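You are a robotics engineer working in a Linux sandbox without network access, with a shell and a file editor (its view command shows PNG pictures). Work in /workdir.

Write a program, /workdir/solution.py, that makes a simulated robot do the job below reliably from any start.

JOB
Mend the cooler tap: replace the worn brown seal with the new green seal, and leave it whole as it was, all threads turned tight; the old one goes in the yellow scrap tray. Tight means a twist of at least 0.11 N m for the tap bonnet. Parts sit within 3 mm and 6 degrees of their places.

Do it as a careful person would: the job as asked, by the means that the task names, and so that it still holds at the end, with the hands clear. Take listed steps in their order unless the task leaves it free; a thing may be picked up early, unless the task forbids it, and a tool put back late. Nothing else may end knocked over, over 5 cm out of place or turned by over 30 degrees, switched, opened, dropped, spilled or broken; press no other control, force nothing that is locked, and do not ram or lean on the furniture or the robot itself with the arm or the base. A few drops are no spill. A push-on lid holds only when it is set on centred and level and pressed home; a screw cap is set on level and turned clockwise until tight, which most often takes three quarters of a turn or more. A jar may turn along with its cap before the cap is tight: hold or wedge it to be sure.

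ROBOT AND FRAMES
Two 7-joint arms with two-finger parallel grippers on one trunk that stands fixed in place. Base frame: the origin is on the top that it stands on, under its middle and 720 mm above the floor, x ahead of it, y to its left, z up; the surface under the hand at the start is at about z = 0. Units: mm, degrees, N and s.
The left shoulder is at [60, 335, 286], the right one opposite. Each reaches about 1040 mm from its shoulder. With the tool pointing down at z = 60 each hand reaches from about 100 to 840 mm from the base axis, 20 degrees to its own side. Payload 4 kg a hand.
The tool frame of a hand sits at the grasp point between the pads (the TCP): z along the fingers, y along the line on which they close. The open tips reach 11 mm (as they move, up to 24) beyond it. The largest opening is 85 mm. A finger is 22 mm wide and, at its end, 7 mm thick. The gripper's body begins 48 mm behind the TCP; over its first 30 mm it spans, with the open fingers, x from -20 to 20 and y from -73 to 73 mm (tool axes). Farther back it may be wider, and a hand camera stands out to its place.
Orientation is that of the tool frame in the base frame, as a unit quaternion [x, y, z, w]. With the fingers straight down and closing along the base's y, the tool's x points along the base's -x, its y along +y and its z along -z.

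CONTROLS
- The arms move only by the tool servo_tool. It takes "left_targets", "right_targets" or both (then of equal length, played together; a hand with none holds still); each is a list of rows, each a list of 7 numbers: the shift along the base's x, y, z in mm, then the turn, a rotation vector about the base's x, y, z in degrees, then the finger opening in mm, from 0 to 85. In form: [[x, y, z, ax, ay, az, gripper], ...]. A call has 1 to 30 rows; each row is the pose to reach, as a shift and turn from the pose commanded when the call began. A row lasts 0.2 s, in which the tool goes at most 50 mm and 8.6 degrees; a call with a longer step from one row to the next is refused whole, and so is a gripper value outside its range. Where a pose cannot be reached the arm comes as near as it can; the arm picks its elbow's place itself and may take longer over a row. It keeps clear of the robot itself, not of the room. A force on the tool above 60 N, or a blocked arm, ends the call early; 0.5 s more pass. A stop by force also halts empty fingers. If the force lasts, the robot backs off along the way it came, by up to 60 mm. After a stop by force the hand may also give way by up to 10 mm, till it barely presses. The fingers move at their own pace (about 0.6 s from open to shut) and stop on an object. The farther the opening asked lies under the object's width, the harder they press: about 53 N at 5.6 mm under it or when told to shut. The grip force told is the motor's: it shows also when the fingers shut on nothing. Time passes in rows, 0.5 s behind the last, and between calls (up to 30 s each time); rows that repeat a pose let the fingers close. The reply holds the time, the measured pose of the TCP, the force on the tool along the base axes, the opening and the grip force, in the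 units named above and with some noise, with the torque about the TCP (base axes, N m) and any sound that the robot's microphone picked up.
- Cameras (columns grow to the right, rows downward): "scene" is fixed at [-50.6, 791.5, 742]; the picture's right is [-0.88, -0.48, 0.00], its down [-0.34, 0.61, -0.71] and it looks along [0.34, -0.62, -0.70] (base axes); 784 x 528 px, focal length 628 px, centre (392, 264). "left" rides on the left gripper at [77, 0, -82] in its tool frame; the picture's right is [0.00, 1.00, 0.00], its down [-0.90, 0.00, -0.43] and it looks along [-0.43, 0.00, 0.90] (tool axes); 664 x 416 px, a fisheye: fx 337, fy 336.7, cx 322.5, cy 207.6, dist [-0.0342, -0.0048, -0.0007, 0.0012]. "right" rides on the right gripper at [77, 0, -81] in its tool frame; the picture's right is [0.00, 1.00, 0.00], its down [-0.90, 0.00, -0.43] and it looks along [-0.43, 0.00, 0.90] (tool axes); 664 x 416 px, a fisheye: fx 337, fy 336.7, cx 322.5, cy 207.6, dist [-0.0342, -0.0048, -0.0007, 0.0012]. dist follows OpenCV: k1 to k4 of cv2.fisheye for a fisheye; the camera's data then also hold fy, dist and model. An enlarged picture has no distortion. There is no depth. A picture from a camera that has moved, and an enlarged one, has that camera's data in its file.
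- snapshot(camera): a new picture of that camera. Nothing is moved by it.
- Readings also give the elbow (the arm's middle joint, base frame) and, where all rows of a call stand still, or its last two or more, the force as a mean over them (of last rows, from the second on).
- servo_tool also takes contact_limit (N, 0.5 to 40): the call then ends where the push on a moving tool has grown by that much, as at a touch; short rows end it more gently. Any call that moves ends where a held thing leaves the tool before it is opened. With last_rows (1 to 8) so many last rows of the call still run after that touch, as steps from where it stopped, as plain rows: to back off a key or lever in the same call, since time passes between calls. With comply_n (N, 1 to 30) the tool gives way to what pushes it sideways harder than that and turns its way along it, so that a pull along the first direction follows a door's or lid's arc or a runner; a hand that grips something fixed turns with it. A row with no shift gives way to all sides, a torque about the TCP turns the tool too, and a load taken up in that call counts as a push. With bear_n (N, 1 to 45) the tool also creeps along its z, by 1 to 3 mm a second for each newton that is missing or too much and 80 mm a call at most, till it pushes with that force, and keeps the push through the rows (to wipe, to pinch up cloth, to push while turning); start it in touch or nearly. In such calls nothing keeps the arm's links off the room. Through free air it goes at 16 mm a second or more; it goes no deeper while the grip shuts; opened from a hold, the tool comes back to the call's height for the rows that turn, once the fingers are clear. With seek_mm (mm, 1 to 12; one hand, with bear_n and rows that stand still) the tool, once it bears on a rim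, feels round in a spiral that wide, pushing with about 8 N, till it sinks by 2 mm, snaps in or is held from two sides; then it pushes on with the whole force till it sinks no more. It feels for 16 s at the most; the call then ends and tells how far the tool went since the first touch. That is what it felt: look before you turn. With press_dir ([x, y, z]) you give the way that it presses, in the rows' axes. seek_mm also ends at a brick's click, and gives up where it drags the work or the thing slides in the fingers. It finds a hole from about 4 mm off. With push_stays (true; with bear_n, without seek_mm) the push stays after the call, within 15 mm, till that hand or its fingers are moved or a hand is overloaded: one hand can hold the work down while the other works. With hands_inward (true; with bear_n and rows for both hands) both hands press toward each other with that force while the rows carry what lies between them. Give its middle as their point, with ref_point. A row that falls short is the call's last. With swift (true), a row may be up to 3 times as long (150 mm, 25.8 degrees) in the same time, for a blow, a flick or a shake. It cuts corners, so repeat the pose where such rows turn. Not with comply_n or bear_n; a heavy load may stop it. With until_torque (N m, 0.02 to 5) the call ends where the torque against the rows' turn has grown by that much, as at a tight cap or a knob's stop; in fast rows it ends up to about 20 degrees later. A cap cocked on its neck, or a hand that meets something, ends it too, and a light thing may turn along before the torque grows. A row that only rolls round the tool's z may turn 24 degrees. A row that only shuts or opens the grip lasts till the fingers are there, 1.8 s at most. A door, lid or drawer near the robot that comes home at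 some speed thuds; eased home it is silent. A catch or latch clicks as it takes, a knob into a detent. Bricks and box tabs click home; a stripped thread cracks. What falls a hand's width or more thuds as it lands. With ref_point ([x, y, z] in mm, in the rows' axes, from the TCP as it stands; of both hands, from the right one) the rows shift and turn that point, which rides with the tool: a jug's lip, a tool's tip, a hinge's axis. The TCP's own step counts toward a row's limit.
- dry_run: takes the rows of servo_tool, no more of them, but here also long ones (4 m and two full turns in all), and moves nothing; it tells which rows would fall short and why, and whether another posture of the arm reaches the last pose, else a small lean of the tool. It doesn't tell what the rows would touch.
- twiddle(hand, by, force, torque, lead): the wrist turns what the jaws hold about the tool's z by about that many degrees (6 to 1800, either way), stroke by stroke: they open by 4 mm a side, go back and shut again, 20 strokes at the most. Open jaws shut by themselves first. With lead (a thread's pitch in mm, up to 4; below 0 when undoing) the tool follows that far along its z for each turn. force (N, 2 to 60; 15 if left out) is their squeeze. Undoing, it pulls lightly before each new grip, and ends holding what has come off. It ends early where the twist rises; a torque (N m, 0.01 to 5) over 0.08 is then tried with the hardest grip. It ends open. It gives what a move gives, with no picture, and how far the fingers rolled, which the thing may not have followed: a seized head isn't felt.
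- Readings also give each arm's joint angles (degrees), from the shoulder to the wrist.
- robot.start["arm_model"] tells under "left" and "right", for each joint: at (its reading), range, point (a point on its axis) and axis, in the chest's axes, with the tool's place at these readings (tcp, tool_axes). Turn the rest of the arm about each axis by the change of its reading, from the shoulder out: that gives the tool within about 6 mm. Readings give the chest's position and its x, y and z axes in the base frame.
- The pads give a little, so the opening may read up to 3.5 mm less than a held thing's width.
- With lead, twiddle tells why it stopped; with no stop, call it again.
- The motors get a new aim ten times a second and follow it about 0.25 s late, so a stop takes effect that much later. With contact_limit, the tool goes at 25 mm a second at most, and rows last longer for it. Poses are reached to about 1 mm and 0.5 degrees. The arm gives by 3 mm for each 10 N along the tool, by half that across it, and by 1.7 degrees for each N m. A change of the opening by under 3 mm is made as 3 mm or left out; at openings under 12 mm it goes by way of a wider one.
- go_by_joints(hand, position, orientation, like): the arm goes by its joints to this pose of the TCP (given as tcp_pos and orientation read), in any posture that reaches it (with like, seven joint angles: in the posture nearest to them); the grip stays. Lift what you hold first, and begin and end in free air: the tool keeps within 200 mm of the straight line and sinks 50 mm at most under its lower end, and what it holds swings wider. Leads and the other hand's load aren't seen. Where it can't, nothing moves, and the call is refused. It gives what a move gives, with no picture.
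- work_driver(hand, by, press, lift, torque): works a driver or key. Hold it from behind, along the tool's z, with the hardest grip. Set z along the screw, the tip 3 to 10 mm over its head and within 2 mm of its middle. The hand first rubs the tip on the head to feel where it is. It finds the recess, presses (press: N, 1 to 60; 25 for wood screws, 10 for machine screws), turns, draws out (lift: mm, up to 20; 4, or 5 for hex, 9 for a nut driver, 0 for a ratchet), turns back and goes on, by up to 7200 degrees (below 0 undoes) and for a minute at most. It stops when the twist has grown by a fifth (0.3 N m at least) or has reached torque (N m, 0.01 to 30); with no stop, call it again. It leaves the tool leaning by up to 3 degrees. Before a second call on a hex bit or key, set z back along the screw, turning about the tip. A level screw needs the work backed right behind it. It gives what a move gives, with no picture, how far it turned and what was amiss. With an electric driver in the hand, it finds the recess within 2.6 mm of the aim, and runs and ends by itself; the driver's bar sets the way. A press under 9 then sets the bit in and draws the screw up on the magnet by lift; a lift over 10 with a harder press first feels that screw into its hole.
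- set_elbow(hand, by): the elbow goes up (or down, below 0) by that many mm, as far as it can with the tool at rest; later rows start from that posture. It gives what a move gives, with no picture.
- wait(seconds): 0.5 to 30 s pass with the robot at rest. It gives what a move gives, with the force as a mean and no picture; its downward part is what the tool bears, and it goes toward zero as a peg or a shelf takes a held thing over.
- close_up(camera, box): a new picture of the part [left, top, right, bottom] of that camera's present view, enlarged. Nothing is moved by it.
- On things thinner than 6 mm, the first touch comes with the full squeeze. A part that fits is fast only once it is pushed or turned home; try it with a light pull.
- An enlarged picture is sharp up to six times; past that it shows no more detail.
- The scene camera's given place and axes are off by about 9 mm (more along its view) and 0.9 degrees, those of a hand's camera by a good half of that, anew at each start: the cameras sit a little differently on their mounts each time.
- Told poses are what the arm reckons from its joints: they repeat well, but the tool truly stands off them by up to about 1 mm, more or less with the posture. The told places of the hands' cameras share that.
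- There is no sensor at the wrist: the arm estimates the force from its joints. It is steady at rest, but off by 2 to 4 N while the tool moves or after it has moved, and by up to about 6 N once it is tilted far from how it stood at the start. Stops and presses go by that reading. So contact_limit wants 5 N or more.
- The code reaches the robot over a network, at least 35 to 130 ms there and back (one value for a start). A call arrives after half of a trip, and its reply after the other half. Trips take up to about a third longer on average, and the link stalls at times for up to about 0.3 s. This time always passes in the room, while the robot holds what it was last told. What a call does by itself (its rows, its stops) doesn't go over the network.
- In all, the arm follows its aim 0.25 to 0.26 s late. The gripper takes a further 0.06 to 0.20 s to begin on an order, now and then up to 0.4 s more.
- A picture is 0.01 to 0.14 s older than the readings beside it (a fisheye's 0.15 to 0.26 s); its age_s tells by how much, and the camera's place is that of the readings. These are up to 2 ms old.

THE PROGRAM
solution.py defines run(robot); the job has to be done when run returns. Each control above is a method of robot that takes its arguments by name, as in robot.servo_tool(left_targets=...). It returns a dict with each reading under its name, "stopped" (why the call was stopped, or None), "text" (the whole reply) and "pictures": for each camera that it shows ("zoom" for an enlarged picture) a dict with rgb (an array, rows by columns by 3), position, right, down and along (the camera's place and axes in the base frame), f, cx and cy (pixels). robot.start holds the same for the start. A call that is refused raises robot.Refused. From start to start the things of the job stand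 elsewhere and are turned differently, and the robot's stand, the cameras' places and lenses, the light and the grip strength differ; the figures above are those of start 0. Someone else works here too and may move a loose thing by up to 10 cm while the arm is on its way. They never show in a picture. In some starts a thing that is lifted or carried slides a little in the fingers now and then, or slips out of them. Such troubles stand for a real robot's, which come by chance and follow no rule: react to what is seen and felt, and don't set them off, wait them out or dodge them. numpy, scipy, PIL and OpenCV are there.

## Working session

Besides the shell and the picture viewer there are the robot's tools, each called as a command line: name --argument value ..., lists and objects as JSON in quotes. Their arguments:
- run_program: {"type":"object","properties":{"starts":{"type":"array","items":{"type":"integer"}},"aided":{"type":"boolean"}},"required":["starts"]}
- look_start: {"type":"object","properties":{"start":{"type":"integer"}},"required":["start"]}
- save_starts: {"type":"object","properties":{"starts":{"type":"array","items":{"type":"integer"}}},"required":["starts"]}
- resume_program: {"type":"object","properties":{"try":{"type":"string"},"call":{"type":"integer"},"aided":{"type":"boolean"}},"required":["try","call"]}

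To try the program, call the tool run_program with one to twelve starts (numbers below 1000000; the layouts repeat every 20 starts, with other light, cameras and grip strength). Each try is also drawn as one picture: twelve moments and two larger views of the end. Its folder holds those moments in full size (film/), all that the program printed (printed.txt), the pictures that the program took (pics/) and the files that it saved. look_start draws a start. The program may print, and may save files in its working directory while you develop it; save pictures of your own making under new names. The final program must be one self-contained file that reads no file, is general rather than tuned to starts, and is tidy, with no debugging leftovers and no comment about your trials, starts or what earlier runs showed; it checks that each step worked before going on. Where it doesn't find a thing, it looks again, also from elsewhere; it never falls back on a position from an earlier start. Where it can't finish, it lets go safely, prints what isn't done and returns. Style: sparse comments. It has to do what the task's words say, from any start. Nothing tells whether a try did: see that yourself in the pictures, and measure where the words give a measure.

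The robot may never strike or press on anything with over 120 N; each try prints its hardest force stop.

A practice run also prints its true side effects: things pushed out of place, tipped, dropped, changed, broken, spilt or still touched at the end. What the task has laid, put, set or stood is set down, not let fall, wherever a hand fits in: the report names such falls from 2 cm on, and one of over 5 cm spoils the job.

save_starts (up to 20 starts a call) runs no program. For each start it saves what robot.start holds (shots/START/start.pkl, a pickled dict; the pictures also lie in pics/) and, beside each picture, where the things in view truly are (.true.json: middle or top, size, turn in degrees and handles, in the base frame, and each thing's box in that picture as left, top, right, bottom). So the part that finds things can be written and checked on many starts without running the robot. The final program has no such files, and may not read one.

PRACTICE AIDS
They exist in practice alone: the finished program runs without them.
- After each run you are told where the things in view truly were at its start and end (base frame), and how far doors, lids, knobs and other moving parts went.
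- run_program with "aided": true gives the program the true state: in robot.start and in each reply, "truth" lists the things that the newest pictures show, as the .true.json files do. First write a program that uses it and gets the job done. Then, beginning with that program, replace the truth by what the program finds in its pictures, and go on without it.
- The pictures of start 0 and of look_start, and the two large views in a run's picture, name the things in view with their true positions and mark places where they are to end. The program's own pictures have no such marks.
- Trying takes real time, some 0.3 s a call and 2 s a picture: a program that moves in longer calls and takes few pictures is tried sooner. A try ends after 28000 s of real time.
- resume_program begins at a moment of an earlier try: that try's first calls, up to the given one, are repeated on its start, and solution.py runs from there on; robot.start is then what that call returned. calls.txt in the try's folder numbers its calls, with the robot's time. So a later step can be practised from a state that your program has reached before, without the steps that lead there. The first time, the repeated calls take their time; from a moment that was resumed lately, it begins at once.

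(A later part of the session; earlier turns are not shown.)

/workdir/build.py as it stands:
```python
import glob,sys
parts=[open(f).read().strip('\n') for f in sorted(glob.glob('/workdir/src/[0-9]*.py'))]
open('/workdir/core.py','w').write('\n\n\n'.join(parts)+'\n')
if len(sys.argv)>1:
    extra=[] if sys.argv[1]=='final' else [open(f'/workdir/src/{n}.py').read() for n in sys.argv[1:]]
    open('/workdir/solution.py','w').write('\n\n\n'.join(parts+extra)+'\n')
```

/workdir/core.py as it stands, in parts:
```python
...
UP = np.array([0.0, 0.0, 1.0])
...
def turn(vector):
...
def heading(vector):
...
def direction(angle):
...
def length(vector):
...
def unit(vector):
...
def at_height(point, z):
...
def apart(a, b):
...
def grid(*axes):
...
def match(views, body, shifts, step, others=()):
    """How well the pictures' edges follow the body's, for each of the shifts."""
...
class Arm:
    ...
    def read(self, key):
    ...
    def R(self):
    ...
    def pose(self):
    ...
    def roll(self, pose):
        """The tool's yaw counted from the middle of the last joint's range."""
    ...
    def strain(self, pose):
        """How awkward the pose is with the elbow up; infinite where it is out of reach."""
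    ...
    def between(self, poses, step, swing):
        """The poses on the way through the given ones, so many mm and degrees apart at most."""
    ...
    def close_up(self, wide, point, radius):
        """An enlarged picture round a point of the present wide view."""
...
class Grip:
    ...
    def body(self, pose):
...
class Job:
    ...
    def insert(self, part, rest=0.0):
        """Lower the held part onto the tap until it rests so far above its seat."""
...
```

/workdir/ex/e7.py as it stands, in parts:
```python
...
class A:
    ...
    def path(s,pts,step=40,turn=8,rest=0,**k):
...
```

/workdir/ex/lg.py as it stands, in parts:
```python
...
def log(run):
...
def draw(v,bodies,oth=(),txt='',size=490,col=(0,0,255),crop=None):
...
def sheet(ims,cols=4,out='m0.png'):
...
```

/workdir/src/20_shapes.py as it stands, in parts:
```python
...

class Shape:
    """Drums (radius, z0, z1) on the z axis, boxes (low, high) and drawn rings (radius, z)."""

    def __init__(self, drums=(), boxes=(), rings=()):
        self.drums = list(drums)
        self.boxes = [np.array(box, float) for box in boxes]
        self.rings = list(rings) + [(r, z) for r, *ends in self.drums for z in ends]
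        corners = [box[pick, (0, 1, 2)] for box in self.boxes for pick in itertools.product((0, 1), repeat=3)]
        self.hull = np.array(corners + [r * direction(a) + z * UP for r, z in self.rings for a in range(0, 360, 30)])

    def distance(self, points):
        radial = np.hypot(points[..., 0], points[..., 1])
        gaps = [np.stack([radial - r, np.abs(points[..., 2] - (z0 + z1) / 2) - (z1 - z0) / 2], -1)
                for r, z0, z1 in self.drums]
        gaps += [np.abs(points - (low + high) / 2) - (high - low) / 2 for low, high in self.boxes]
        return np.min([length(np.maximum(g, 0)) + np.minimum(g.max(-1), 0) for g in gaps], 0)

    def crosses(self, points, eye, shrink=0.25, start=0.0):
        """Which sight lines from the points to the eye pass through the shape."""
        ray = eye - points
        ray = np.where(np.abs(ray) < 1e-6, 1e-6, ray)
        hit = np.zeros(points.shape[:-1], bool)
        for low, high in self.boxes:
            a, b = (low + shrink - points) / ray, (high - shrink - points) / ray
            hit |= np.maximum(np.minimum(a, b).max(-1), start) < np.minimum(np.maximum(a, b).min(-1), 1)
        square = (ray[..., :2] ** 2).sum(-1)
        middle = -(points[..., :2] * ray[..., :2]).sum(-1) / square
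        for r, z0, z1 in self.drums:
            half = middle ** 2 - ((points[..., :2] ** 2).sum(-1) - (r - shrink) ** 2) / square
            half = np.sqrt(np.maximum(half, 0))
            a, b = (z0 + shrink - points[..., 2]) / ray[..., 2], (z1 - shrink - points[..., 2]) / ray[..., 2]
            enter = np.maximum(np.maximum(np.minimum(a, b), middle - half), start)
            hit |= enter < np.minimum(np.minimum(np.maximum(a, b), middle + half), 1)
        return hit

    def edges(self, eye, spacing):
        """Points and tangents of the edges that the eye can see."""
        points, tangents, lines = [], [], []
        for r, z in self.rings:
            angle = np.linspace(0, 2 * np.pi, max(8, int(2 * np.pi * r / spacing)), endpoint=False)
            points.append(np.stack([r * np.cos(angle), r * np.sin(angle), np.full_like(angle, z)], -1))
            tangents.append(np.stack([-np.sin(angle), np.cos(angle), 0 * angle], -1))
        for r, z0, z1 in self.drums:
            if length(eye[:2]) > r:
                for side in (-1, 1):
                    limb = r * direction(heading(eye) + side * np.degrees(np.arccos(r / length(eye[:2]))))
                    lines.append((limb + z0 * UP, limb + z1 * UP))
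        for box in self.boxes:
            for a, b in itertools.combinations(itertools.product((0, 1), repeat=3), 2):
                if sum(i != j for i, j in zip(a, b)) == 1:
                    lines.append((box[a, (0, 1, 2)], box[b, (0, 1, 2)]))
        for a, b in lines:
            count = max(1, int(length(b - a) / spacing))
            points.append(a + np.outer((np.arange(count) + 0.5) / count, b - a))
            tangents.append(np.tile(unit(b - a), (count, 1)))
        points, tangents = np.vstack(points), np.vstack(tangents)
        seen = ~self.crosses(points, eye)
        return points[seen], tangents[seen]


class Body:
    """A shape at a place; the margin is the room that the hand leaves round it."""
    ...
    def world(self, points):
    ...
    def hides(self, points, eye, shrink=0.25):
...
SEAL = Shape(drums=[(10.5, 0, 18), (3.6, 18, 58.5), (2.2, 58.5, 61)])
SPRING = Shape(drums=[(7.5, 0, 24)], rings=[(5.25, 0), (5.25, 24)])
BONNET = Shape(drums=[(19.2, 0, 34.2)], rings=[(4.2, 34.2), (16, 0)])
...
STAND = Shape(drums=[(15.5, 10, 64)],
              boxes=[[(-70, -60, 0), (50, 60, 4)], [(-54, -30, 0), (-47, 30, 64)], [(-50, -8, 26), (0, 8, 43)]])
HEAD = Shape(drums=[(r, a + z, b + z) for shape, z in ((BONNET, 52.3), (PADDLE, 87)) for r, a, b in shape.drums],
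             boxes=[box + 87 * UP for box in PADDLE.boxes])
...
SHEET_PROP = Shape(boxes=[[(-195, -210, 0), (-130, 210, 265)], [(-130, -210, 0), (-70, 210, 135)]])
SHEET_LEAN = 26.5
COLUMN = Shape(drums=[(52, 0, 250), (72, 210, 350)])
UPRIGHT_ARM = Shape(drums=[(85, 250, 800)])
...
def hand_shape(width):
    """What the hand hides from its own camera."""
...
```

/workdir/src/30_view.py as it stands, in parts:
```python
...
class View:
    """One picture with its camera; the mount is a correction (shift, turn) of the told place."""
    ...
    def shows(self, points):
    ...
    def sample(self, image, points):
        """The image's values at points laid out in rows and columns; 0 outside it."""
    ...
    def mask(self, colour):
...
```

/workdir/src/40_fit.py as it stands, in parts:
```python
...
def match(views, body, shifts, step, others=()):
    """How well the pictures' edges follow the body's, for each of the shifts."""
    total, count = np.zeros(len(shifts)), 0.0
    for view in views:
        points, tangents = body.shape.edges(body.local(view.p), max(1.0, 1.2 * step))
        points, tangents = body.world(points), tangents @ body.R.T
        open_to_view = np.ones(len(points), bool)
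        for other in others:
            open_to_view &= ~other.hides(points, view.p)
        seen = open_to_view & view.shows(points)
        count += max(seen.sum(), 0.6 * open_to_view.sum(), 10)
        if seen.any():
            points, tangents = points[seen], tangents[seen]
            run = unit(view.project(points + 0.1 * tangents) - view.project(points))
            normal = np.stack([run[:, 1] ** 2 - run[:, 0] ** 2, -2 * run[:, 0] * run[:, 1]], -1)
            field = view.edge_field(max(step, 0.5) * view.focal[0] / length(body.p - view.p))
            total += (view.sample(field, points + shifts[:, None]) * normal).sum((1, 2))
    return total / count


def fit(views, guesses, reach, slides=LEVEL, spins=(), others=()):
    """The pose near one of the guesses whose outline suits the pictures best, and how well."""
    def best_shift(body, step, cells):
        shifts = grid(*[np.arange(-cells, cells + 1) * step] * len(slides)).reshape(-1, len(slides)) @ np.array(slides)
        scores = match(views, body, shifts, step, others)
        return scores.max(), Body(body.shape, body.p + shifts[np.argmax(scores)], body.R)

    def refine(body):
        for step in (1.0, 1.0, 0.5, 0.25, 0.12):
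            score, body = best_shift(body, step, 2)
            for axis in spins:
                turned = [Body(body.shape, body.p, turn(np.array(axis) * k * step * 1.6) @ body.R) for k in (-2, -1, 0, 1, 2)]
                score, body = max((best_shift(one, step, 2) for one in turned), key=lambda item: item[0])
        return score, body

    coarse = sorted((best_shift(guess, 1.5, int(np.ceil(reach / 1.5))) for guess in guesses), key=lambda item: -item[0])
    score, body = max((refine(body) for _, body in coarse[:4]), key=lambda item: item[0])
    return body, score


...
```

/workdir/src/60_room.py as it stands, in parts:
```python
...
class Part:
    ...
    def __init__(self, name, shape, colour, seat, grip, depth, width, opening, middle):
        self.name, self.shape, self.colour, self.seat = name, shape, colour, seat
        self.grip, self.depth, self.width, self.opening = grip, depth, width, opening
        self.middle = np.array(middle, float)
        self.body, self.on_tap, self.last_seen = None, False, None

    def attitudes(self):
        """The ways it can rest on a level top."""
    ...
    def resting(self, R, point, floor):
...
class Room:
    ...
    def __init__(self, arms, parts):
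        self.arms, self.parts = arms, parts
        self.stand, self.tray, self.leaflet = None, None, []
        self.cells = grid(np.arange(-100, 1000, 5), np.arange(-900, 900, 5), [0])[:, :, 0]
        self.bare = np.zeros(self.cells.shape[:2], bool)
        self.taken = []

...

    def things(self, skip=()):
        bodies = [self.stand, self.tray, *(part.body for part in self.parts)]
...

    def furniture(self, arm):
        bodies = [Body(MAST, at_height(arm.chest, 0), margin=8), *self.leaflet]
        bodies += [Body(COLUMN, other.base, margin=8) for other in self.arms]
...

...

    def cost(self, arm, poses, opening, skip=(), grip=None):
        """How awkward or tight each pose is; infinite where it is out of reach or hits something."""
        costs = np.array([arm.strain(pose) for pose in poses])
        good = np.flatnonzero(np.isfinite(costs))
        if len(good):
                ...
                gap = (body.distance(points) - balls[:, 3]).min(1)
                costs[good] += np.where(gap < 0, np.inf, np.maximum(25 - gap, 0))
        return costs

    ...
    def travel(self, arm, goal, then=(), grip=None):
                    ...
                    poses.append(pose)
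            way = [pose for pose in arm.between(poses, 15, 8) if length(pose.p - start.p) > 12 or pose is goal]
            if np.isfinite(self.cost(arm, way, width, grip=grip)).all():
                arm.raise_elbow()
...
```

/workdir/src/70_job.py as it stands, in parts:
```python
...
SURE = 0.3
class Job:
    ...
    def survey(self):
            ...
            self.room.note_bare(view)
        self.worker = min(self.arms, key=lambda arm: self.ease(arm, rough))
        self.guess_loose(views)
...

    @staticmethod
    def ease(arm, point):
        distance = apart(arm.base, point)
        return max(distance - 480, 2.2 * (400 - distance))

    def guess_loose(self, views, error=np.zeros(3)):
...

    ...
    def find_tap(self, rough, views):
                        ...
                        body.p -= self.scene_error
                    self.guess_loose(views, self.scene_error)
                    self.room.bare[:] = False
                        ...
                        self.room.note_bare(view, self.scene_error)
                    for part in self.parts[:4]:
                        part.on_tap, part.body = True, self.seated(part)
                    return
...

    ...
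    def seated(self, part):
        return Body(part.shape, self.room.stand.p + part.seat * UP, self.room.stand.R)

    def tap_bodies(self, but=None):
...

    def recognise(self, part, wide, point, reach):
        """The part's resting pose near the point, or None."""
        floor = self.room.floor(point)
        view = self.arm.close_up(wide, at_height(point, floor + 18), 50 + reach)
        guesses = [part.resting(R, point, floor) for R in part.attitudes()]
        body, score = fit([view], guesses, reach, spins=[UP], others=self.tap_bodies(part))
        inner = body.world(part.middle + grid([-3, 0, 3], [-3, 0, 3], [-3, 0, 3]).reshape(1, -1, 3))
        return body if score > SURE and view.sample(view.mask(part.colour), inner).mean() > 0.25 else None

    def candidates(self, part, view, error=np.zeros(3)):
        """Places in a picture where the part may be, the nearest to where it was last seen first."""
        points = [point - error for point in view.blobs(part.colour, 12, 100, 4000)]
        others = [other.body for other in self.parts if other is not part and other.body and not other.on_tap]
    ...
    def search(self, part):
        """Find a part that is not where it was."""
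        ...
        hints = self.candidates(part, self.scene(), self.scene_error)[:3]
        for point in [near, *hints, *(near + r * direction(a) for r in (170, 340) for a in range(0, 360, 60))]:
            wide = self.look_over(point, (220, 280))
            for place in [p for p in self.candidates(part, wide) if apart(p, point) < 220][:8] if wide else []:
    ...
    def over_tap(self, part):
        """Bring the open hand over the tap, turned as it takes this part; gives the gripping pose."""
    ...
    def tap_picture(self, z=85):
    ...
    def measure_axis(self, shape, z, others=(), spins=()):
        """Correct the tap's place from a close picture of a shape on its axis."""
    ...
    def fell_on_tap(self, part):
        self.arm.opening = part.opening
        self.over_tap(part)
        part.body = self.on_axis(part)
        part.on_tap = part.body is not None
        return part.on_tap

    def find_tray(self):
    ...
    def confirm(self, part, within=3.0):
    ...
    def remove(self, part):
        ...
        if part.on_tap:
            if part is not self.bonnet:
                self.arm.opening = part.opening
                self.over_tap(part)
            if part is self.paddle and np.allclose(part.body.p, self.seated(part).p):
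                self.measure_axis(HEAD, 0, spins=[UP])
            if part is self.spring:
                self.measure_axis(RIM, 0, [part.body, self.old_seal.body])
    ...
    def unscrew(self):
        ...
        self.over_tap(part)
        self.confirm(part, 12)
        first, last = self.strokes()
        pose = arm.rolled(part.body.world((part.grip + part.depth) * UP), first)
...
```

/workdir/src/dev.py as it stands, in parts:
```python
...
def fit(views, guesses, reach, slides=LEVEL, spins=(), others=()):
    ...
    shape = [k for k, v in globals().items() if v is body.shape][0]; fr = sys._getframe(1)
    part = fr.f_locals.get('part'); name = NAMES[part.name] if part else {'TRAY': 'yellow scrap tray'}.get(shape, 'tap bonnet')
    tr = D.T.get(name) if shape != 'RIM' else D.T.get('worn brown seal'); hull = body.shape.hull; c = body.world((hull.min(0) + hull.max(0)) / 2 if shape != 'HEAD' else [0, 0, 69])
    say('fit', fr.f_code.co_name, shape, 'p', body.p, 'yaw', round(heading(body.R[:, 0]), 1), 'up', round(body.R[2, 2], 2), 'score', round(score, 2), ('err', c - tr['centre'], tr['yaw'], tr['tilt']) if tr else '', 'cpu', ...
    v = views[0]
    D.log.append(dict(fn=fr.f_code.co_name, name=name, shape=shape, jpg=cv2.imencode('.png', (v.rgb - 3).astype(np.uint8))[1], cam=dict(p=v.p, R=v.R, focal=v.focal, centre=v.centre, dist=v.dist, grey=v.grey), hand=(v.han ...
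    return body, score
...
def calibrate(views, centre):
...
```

View /workdir/m0.png

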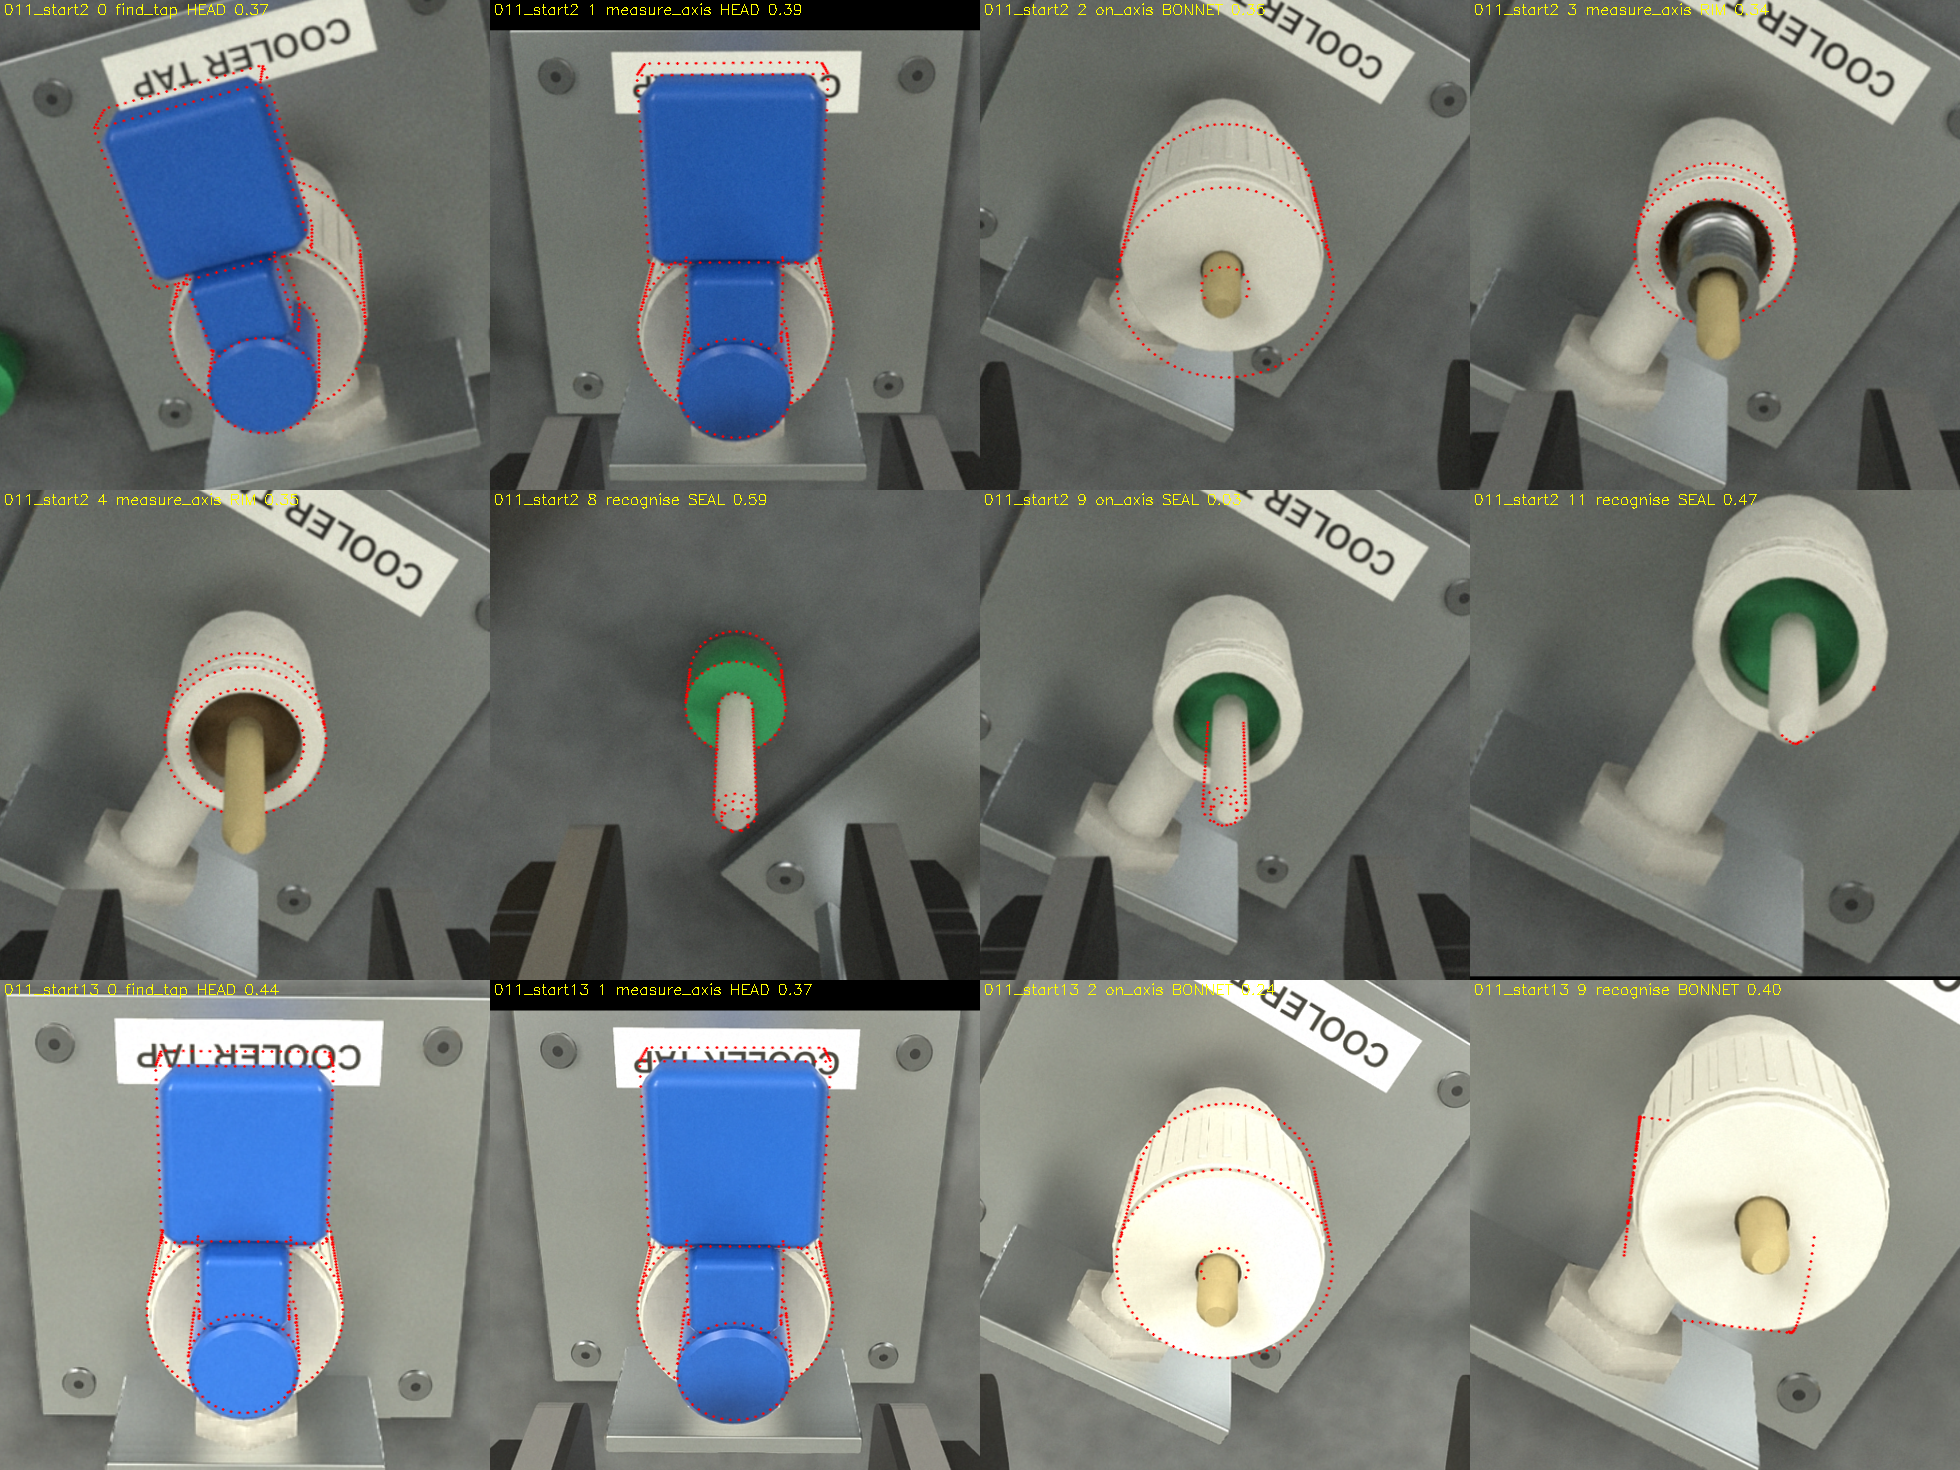

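```bash
cd /workdir; python3 - <<'E'
s=open('src/20_shapes.py').read()
s=s.replace('''    """Drums (radius, z0, z1) on the z axis, boxes (low, high) and drawn rings (radius, z)."""

    def __init__(self, drums=(), boxes=(), rings=()):
        self.drums = list(drums)
        self.boxes = [np.array(box, float) for box in boxes]
        self.rings = list(rings) + [(r, z) for r, *ends in self.drums for z in ends]
''','''    """Drums (radius, z0, z1) on the z axis, boxes (low, high) and the rings (radius, z) that show as edges."""

    def __init__(self, drums=(), boxes=(), rings=None, rounding=0.0):
        self.drums, self.rounding = list(drums), rounding
        self.boxes = [np.array(box, float) for box in boxes]
        self.rings = [(r, z) for r, *ends in self.drums for z in ends] if rings is None else list(rings)
''')
s=s.replace('''def crosses(self, points, eye, shrink=0.25, start=0.0):''','''def crosses(self, points, eye, shrink=0.25):''')
s=s.replace('''        for low, high in self.boxes:
            a, b = (low + shrink - points) / ray, (high - shrink - points) / ray
            hit |= np.maximum(np.minimum(a, b).max(-1), start) <''','''        inset = shrink + 0.3 * self.rounding
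        for low, high in self.boxes:
            a, b = (low + inset - points) / ray, (high - inset - points) / ray
            hit |= np.maximum(np.minimum(a, b).max(-1), 0) <''').replace('middle - half), start)','middle - half), 0)')
s=s.replace('''        for box in self.boxes:
            for a, b in itertools.combinations(itertools.product((0, 1), repeat=3), 2):
                if sum(i != j for i, j in zip(a, b)) == 1:
                    lines.append((box[a, (0, 1, 2)], box[b, (0, 1, 2)]))
''','''        for low, high in self.boxes:
            half = (high - low) / 2 - self.rounding
            for along, outward in BOX_EDGES:
                middle = (low + high) / 2 + outward * half
                if self.rounding:
                    facing = (outward * (eye - middle))[outward != 0]
                    if facing[0] * facing[1] > 0:
                        continue
                    normal = unit(np.cross(along, eye - middle))
                    middle = middle + self.rounding * normal * np.sign(normal @ outward)
                lines.append((middle - along * half, middle + along * half))
''')
s=s.replace('''class Shape:''','''BOX_EDGES = [(np.roll([1.0, 0, 0], k), np.roll([0.0, a, b], k)) for k in range(3) for a in (-1, 1) for b in (-1, 1)]


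class Shape:''')
s=s.replace('''SPRING = Shape(drums=[(7.5, 0, 24)], rings=[(5.25, 0), (5.25, 24)])''','''SPRING = Shape(drums=[(7.5, 0, 24)], rings=[(r, z) for r in (5.25, 7.5) for z in (0, 24)])''')
open('src/20_shapes.py','w').write(s)
s=open('src/dev.py').read()
s=s.replace("body=(body.p, body.R)","body=(body.p.copy(), body.R)").replace("o.p, o.R) for o in others","o.p.copy(), o.R) for o in others")
s=s.replace("('err', c - tr['centre'], tr['yaw'], tr['tilt']) if tr else ''","f\"err {c - tr['centre']} {tr['yaw']} {tr['tilt']}\" if tr else ''")
open('src/dev.py','w').write(s)
E
python3 build.py
cat > ex/dims.py <<'E'
import sys; sys.path.insert(0,'ex')
from lg import *
D=[]
for s in (5,9,13,14,16,19):
    L=pickle.load(open(f'runs/010_start{s}/log.pkl','rb'))
    def mk(l,m=np.zeros(6),g=None): return View(l['pic'],m,g,Body(hand_shape(l['w']),l['p'],Rotation.from_quat(l['q']).as_matrix()))
    C=[l for l in L if l['tag']=='cal']; V=[mk(l) for l in C]; m=calibrate(V,C[2]['p']); 
    T=C[-1]['truth']; p=at_height(T['tap bonnet']['centre'],0); R=turn((T['blue tap paddle']['yaw']-90)*UP)
    D.append([[mk(l,m,V[0].grey) for l in L if l['tag']=='tap'],p,R]); print(s,m)
P=dict(hr=10,h0=87,h1=106,tr=9.5,tz=107,nw=8.3,nx=22,n0=89,n1=100,b0=20,b1=52,bw=15,z0=88,z1=98,rd=2,br=19.2,q0=52.3,q1=80,ur=18.3,u1=85.5,vr=17.8,vz=86.5)
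def shape(P):
    return Shape(drums=[(P['hr'],P['h0'],P['h1']),(P['br'],P['q0'],P['q1']),(P['ur'],P['q1'],P['u1'])],rings=[(P['hr'],P['h0']),(P['hr'],P['h1']),(P['br'],P['q0']),(P['ur'],P['u1'])],boxes=[[(4,-P['nw'],P['n0']),(P['nx'],P['nw'],P['n1'])],[(P['b0'],-P['bw'],P['z0']),(P['b1'],P['bw'],P['z1'])]],rounding=P['rd'])
def sc(P,step): 
    S=shape(P); return np.mean([match(V,Body(S,p,R),np.zeros((1,3)),step)[0] for V,p,R in D])
best=None
for step,ds in ((1,1.5),(1,1),(.5,.5),(.5,.5),(.5,.25),(.5,.25)):
    best=sc(P,step)
    for k in P:
        if k in('tr','tz','vr','vz'): continue
        for d in (-ds,ds):
            while 1:
                Q=dict(P); Q[k]+=d*(0.5 if k in('hr','nw','bw','br','ur','rd') else 1)
                if Q['rd']<.4 or abs(Q['q1']-80)>5: break
                v=sc(Q,step)
                if v<=best+1e-4: break
                best,P=v,Q
    if step<1:
        for d in D: 
            b,s=fit(d[0],[Body(shape(P),d[1],d[2])],1.5); d[1]=b.p
    print(round(best,3),P,[d[1][:2] for d in D],flush=True)
S=shape(P); sheet([draw(v,[Body(S,p,R)],crop=(p+R@[15,0,88],45)) for V,p,R in D[1:5] for v in V[:3]])
E
timeout 550 python3 ex/dims.py
```

```text
5 [-6.  -2.   8.1  0.1  0.  -0.3]
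9 [ 2.8  1.3  4.4 -0.1  0.7  0.4]
13 [-2.6 -4.4 10.5  0.2 -0.2 -0. ]
14 [ -2.3   2.6 -16.2  -0.5   0.7   0.1]
16 [ 2.1 -0.2  9.  -0.5 -0.2  0.2]
19 [ 2.   0.1 -3.   0.3 -0.5  0.1]
0.436 {'hr': 10, 'h0': 87, 'h1': 106, 'tr': 9.5, 'tz': 107, 'nw': 9.8, 'nx': 23.5, 'n0': 89, 'n1': 100, 'b0': 21.5, 'b1': 50.5, 'bw': 15, 'z0': 88, 'z1': 98, 'rd': 2, 'br': 19.95, 'q0': 53.8, 'q1': 78.5, 'ur': 19.05, 'u1': 85.5, 'vr': 17.8, 'vz': 86.5} [array([288., 300.]), array([188.,   0.]), array([350., -62.]), array([238., 300.]), array([350., -62.]), array([288., 300.])]
0.445 {'hr': 10, 'h0': 87, 'h1': 106, 'tr': 9.5, 'tz': 107, 'nw': 9.8, 'nx': 23.5, 'n0': 89, 'n1': 101, 'b0': 20.5, 'b1': 50.5, 'bw': 14.5, 'z0': 87, 'z1': 98, 'rd': 2, 'br': 19.95, 'q0': 53.8, 'q1': 78.5, 'ur': 19.05, 'u1': 85.5, 'vr': 17.8, 'vz': 86.5} [array([288., 300.]), array([188.,   0.]), array([350., -62.]), array([238., 300.]), array([350., -62.]), array([288., 300.])]
0.392 {'hr': 10, 'h0': 86.5, 'h1': 105.5, 'tr': 9.5, 'tz': 107, 'nw': 9.05, 'nx': 22.5, 'n0': 88.5, 'n1': 102.0, 'b0': 20.5, 'b1': 51.0, 'bw': 14.5, 'z0': 86.5, 'z1': 97.5, 'rd': 2, 'br': 19.7, 'q0': 52.3, 'q1': 78.5, 'ur': 18.8, 'u1': 85.5, 'vr': 17.8, 'vz': 86.5} [array([287.8, 299.8]), array([188.6,   1. ]), array([349.8, -61.6]), array([237.9, 300.8]), array([349.6, -61.5]), array([287.6, 300.1])]
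0.463 {'hr': 10, 'h0': 87.5, 'h1': 106.0, 'tr': 9.5, 'tz': 107, 'nw': 9.05, 'nx': 22.5, 'n0': 88.5, 'n1': 102.5, 'b0': 20.5, 'b1': 51.5, 'bw': 14.5, 'z0': 87.5, 'z1': 97.5, 'rd': 2, 'br': 19.7, 'q0': 53.3, 'q1': 79.0, 'ur': 19.05, 'u1': 84.0, 'vr': 17.8, 'vz': 86.5} [array([287.8, 299.5]), array([188.8,   1. ]), array([349.5, -61.5]), array([238.1, 300.8]), array([349.5, -61.4]), array([287.6, 300. ])]
0.479 {'hr': 10, 'h0': 87.5, 'h1': 106.0, 'tr': 9.5, 'tz': 107, 'nw': 9.05, 'nx': 22.5, 'n0': 88.75, 'n1': 102.5, 'b0': 20.5, 'b1': 51.5, 'bw': 14.5, 'z0': 87.5, 'z1': 98.0, 'rd': 2, 'br': 19.7, 'q0': 53.55, 'q1': 79.25, 'ur': 19.3, 'u1': 84.5, 'vr': 17.8, 'vz': 86.5} [array([287.8, 299.5]), array([188.6,   1. ]), array([349.5, -61.5]), array([238. , 300.8]), array([349.5, -61.4]), array([287.6, 300. ])]
0.479 {'hr': 10, 'h0': 87.5, 'h1': 106.0, 'tr': 9.5, 'tz': 107, 'nw': 9.05, 'nx': 22.5, 'n0': 88.75, 'n1': 102.5, 'b0': 20.5, 'b1': 51.5, 'bw': 14.5, 'z0': 87.5, 'z1': 98.0, 'rd': 2, 'br': 19.7, 'q0': 53.55, 'q1': 79.25, 'ur': 19.3, 'u1': 84.5, 'vr': 17.8, 'vz': 86.5} [array([287.8, 299.5]), array([188.6,   1. ]), array([349.5, -61.5]), array([238. , 300.8]), array([349.5, -61.4]), array([287.6, 300. ])]
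```

View /workdir/m0.png

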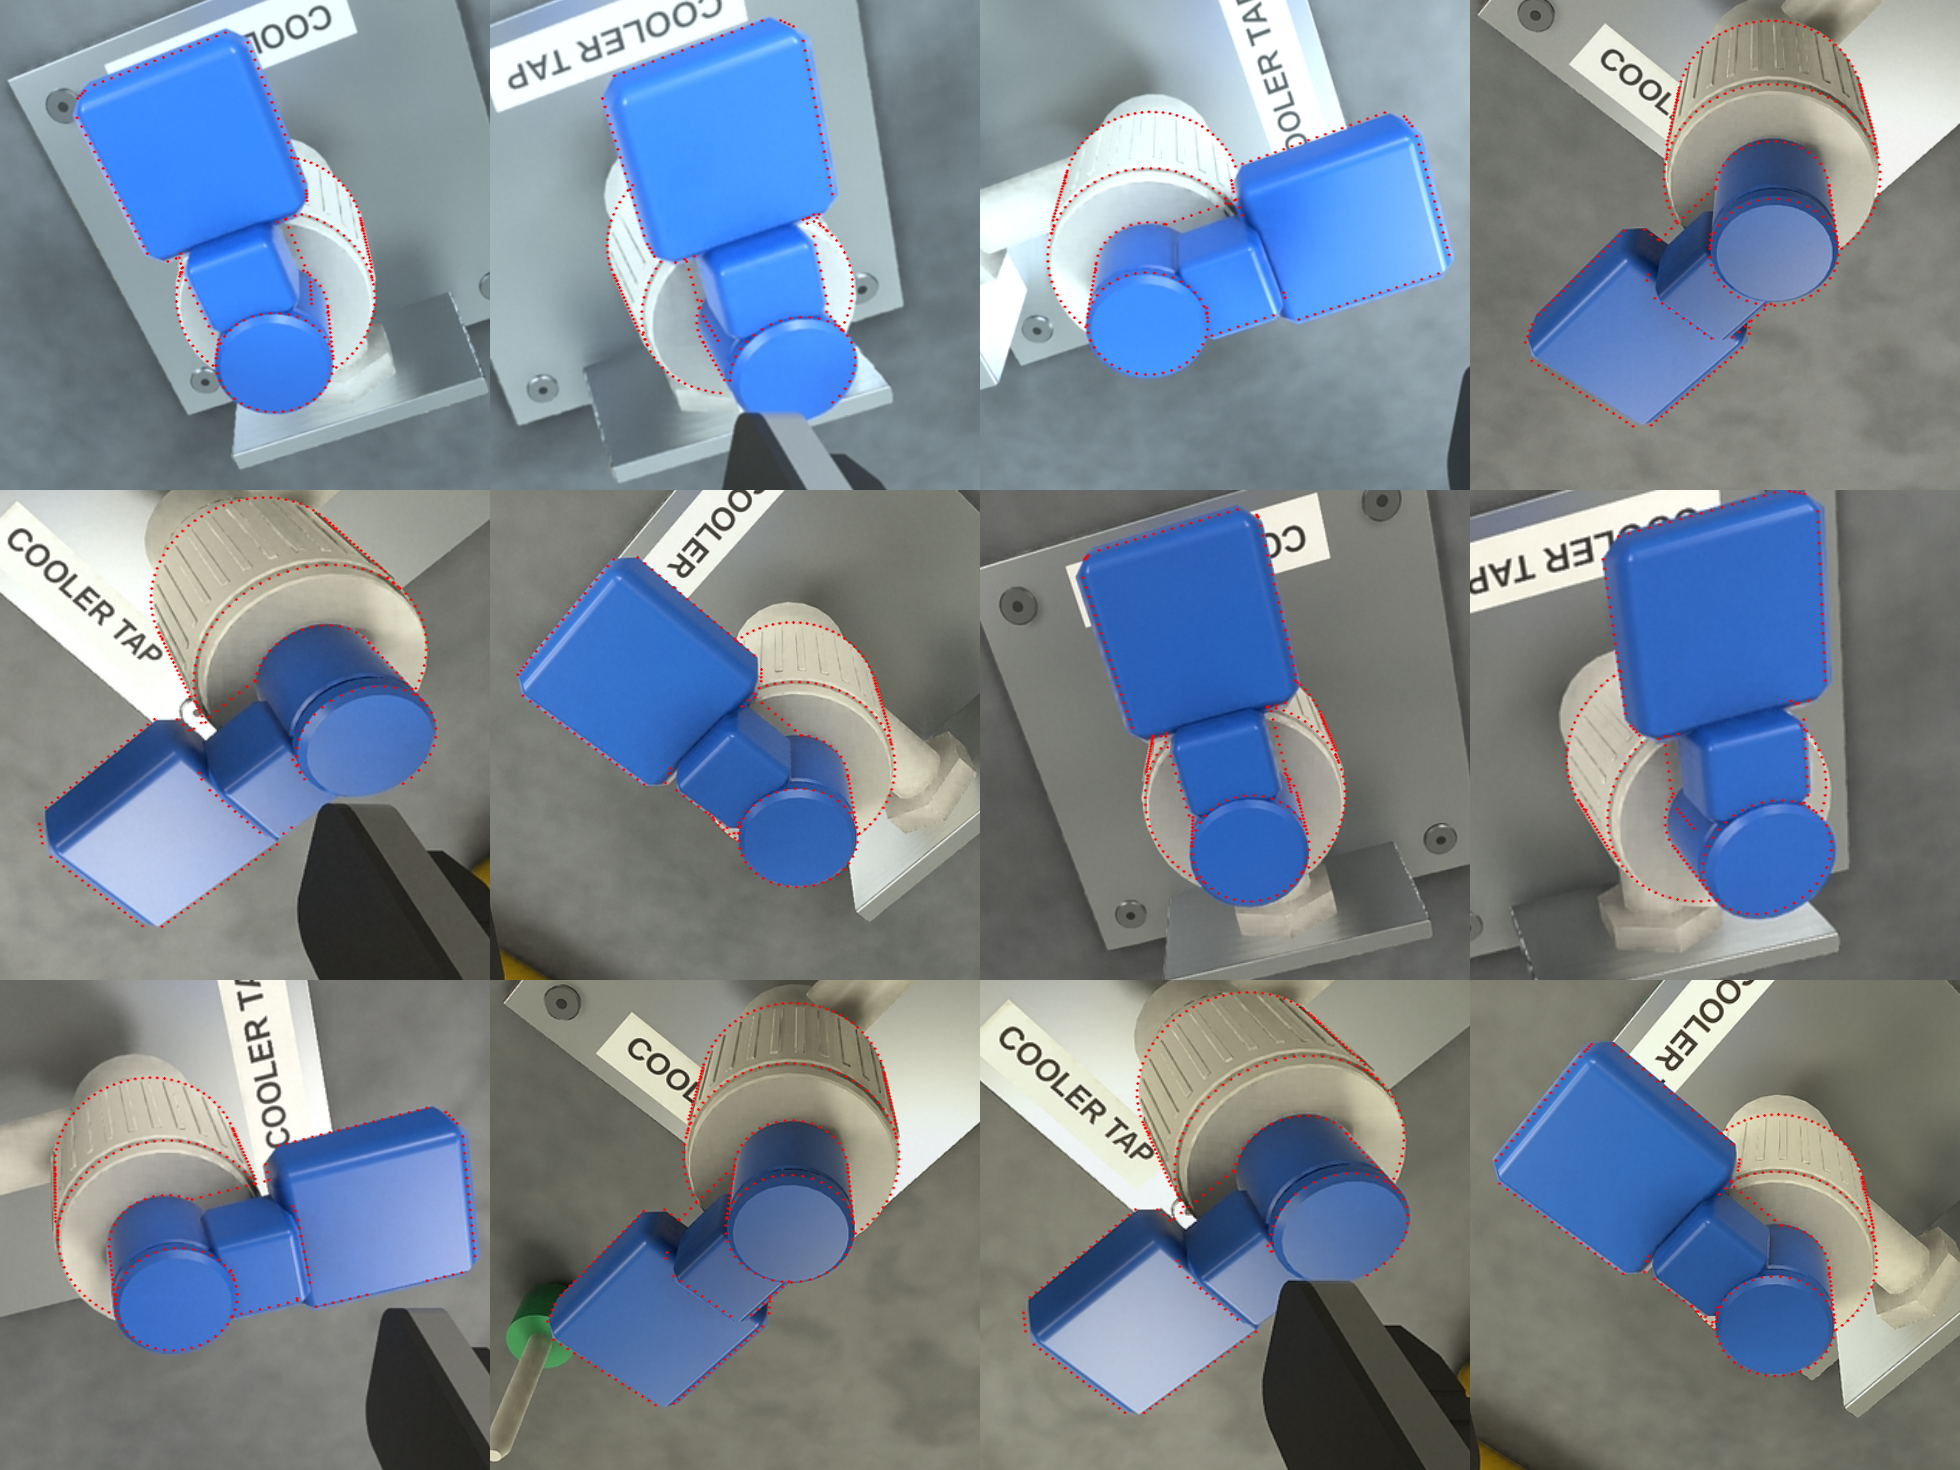

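```bash
cd /workdir; sed -i "s/^P=dict.*/P=dict(hr=10,h0=87.3,h1=106,tr=9.5,tz=107,nw=8.7,nx=22.5,n0=95,n1=104,b0=20.3,b1=51.7,bw=14.8,z0=87.3,z1=98,rd=1.5,br=19.4,q0=52.8,q1=79,ur=18.7,u1=86,vr=17.8,vz=86.5)/; s/for step,ds in .*/for step,ds in ((.6,.5),(.5,.5),(.5,.25)):/" ex/dims.py; timeout 550 python3 ex/dims.py | tail -1
```

```text
0.483 {'hr': 9.875, 'h0': 87.55, 'h1': 106.0, 'tr': 9.5, 'tz': 107, 'nw': 7.699999999999999, 'nx': 21.5, 'n0': 91.25, 'n1': 104.5, 'b0': 21.3, 'b1': 51.2, 'bw': 14.425, 'z0': 87.3, 'z1': 98.0, 'rd': 1.875, 'br': 19.65, 'q0': 53.55, 'q1': 79.25, 'ur': 18.825, 'u1': 84.75, 'vr': 17.8, 'vz': 86.5} [array([287.6, 299.4]), array([188.9,   1.1]), array([349.5, -61.4]), array([238.2, 300.8]), array([349.5, -61.4]), array([287.5, 299.9])]
```

```bash
cd /workdir; cat > ed.py <<'E'
def sub(f,*pairs):
    f='/workdir/src/'+f; s=open(f).read()
    for a,b in zip(pairs[::2],pairs[1::2]):
        assert s.count(a)==1,(s.count(a),a[:80])
        s=s.replace(a,b)
    open(f,'w').write(s)
def func(f,name,new):
    """replace a def (method or function) by name"""
    import re
    f='/workdir/src/'+f; s=open(f).read()
    m=list(re.finditer(r'^( *)def '+name+r'\(',s,re.M)); assert len(m)==1,(name,len(m)); m=m[0]
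    e=re.compile(r'\n+(?= {0,%d}[^ \n])'%len(m.group(1))).search(s,m.end())
    end=e.start() if e else len(s.rstrip('\n'))
    if new: s=s[:m.start()]+new.strip('\n')+s[end:]
    else: s=s[:m.start()]+s[e.end():]
    open(f,'w').write(s)
E
python3 - <<'E'
from ed import *
import re
s=open('src/20_shapes.py').read()
s=re.sub(r'BONNET = .*\nPADDLE = .*\n','''STEM = Shape(drums=[(3.6, 25, 58.5), (2.2, 58.5, 61)], rings=[(2.2, 61)])
BONNET = Shape(drums=[(19.5, 0, 27), (18.8, 27, 34)], rings=[(16, 0), (19.4, 0.8), (18.6, 33), (4.2, 34.3)])
PADDLE = Shape(drums=[(10, 0.2, 19.1)], rounding=1.8,
               boxes=[[(4, -7.8, 4), (21.6, 7.8, 17.5)], [(20.7, -14.6, 0), (51.5, 14.6, 11)]])
''',s)
s=re.sub(r'HEAD = .*\n.*\n','''HEAD = Shape(drums=[(19.5, 52.3, 79.3), (18.8, 79.3, 86.3), (10, 87.2, 106.1)], rounding=1.8,
             rings=[(19.4, 53.1), (18.6, 85.3), (10, 87.2), (10, 106.1)], boxes=[box + 87 * UP for box in PADDLE.boxes])
''',s)
s=re.sub(r'RIM = .*\n','RIM = Shape(drums=[(15.5, 56, 64)], rings=[(11.25, 64), (15.5, 64)])\n',s)
s=s.replace('COLUMN =','WALL = Shape(boxes=[[(-600, -2000, 0), (0, 2000, 2000)]])\nCOLUMN =')
open('src/20_shapes.py','w').write(s)
sub('40_fit.py','''        open_to_view = np.ones(len(points), bool)
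        for other in others:
            open_to_view &= ~other.hides(points, view.p)
        seen = open_to_view & view.shows(points)
        count += max(seen.sum(), 0.6 * open_to_view.sum(), 10)
''','''        seen = view.shows(points)
        for other in others:
            seen &= ~other.hides(points, view.p)
        count += max(seen.sum(), 0.6 * len(seen))
''','''        for step in (1.0, 1.0, 0.5, 0.25, 0.12):''','''        for step in (0.67 * wide, 1.0, 0.5, 0.25, 0.12):''',
'''    coarse = sorted((best_shift(guess, 1.5, int(np.ceil(reach / 1.5))) for guess in guesses), key=lambda item: -item[0])''',
'''    wide = max(1.5, reach / 10)
    coarse = sorted((best_shift(guess, wide, int(np.ceil(reach / wide))) for guess in guesses), key=lambda item: -item[0])''')
sub('60_room.py','''        self.stand, self.tray, self.leaflet = None, None, []''','''        self.stand, self.tray, self.leaflet, self.wall = None, None, [], []''',
'''*self.leaflet]''','''*self.leaflet, *self.wall]''',
'''    def things(self''','''    def fence(self, front):
        """Rule out all behind the leaflet, seen from the front: a wall may stand there."""
        if self.leaflet:
            back = min(self.leaflet[1].world(SHEET_PROP.hull) @ front)
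            self.wall = [Body(WALL, back * front, turn(heading(front) * UP))]

    def things(self''',
'''        self.body, self.on_tap, self.last_seen = None, False, None''','''        self.body, self.on_tap, self.last_seen, self.home = None, False, None, None''',
'''    def cost(self, arm, poses, opening, skip=(), grip=None):
        """How awkward or tight each pose is; infinite where it is out of reach or hits something."""
        costs = np.array([arm.strain(pose) for pose in poses])
''','''    def cost(self, arm, poses, opening, skip=(), grip=None, leaving=False):
        """How awkward or tight each pose is; infinite where it is out of reach or hits something.

        When leaving, the hand stands at the first pose and may stay as near to a thing as it is there.
        """
        costs = np.array([arm.strain(pose) for pose in poses])
        if leaving:
            costs[length(np.array([pose.p for pose in poses]) - poses[0].p) < 20] = 0
''','''                costs[good] += np.where(gap < 0, np.inf, np.maximum(25 - gap, 0))''','''                least = min(0, gap[0] - 0.5) if leaving else 0
                costs[good] += np.where(gap < least, np.inf, np.maximum(25 - gap, 0))''',
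'''            way = [pose for pose in arm.between(poses, 15, 8) if length(pose.p - start.p) > 12 or pose is goal]
            if np.isfinite(self.cost(arm, way, width, grip=grip)).all():''','''            if np.isfinite(self.cost(arm, [start] + arm.between(poses, 15, 8), width, grip=grip, leaving=True)).all():''')
J='70_job.py'
sub(J,'''        self.worker = min(self.arms, key=lambda arm: self.ease(arm, rough))''','''        self.worker = min(self.arms, key=lambda arm: self.unease(arm, rough))''',
'''    @staticmethod
    def ease(arm, point):
        distance = apart(arm.base, point)
        return max(distance - 480, 2.2 * (400 - distance))''','''    def unease(self, arm, tap):
        """How ill an arm suits the tap: too near, too far, or standing back by the leaflet."""
        distance = apart(arm.base, tap)
        behind = max([(tap - arm.base) @ body.R[:, 0] for body in self.room.leaflet[1:]] + [0])
        return max(distance - 480, 2.2 * (400 - distance)) + behind / 3''',
'''                    self.guess_loose(views, self.scene_error)''','''                    self.room.fence(head.R[:, 0])
                    self.guess_loose(views, self.scene_error)''',
'''                    for part in self.parts[:4]:
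                        part.on_tap, part.body = True, self.seated(part)''','''                    for part in self.parts[:4]:
                        part.on_tap, part.body = True, self.seated(part)''',
'''        return Body(part.shape, self.room.stand.p + part.seat * UP, self.room.stand.R)''','''        home = part.home or self.room.stand
        return Body(part.shape, at_height(home.p, part.seat), home.R)''')
func(J,'recognise','''
    def recognise(self, part, wide, point, reach):
        """The part's resting pose near the point, or None."""
        floor = self.room.floor(point)
        view = self.arm.close_up(wide, at_height(point, floor + 18), 50 + reach)
        guesses = [part.resting(R, point, floor) for R in part.attitudes()]
        body, score = fit([view], guesses, reach, spins=[UP], others=self.tap_bodies(part))
        inner = body.world(part.middle + grid(*[np.arange(-6, 7, 2)] * 3).reshape(1, -1, 3))
        coloured = view.sample(view.mask(part.colour), inner)[view.shows(inner)].sum() / inner.shape[1]
        solid = self.room.stand.distance(body.world(part.shape.hull)).min() > -7
        return body if score > SURE and coloured > 0.25 and solid else None
''')
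func(J,'on_axis','''
    def on_axis(self, part):
        """The part as it sits on the tap's axis now, or None if it is not there."""
        view, guess = self.tap_picture(), self.seated(part)
        spins = [UP] if part is self.paddle else []
        guesses = [Body(STEM if part.shape is SEAL else part.shape, guess.p + z * UP, turn(a * UP) @ guess.R)
                   for a in (range(0, 360, 6) if spins else [0]) for z in range(-3, 30, 6)]
        others = [body for body in self.tap_bodies(part) if body.shape is STAND or body.top > part.seat + 20]
        body, score = fit([view], guesses, 3, [UP, self.arm.R[:, 1]], spins, others)
        if part.shape is SEAL:
            cup = body.world(grid(np.arange(-7, 8), np.arange(-7, 8), [18]).reshape(1, -1, 3))
            if view.sample(view.mask(part.colour), cup).mean() < 0.15:
                return None
        return Body(part.shape, body.p, body.R) if score > SURE and apart(body.p, guess.p) < 4 else None
''')
sub(J,'''            if part is not self.bonnet:
                self.arm.opening = part.opening
                self.over_tap(part)
            if part is self.paddle and np.allclose(part.body.p, self.seated(part).p):
                self.measure_axis(HEAD, 0, spins=[UP])
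''','''            self.arm.opening = part.opening
            self.over_tap(part)
            if part is self.paddle and part.home is None:
                self.measure_axis(HEAD, 0, spins=[UP])
                part.home = self.room.stand
''','''        self.confirm(part, 12)
''','''        if part.home is None:
            self.measure_axis(BONNET, part.seat, [self.old_seal.body])
            part.home = self.room.stand
''','''        for point in [near, *hints, *(near + r * direction(a) for r in (170, 340) for a in range(0, 360, 60))]:
''','''        rings = [near + r * direction(a) for r in (170, 340) for a in range(0, 360, 60)]
        for point in [near, *hints, *filter(self.room.is_table, rings)]:
''')
sub('60_room.py','''    def fence(self''','''    def is_table(self, point):
        return self.bare[apart(self.cells, point) < 40].sum() > 60

    def fence(self''')
sub('dev.py',"{'TRAY': 'yellow scrap tray'}.get(shape, 'tap bonnet')","{'TRAY': 'yellow scrap tray'}.get(shape, 'tap bonnet')","if shape != 'HEAD' else [0, 0, 69])","if shape not in ('HEAD', 'STEM') else [0, 0, 69 if shape == 'HEAD' else 30.5])")
E
python3 build.py dev; python3 -c "import solution"
cat > sh.sh <<'E'
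#!/bin/bash
# sh.sh RUN : short story of each start
for d in /workdir/runs/$1_*; do echo "== $(basename $d) $(grep -c '^done' $d/printed.txt) done; $(grep END $d/printed.txt)"; grep -E "SLID|MOVED|trying again|Stopped|Traceback|Error|REFUSED|NOT BARE|OOR|dry|could not|blocked" $d/printed.txt | cut -c1-${2:-200} | head -${3:-8}; done
E
chmod +x sh.sh
```

```text
(no output)
```

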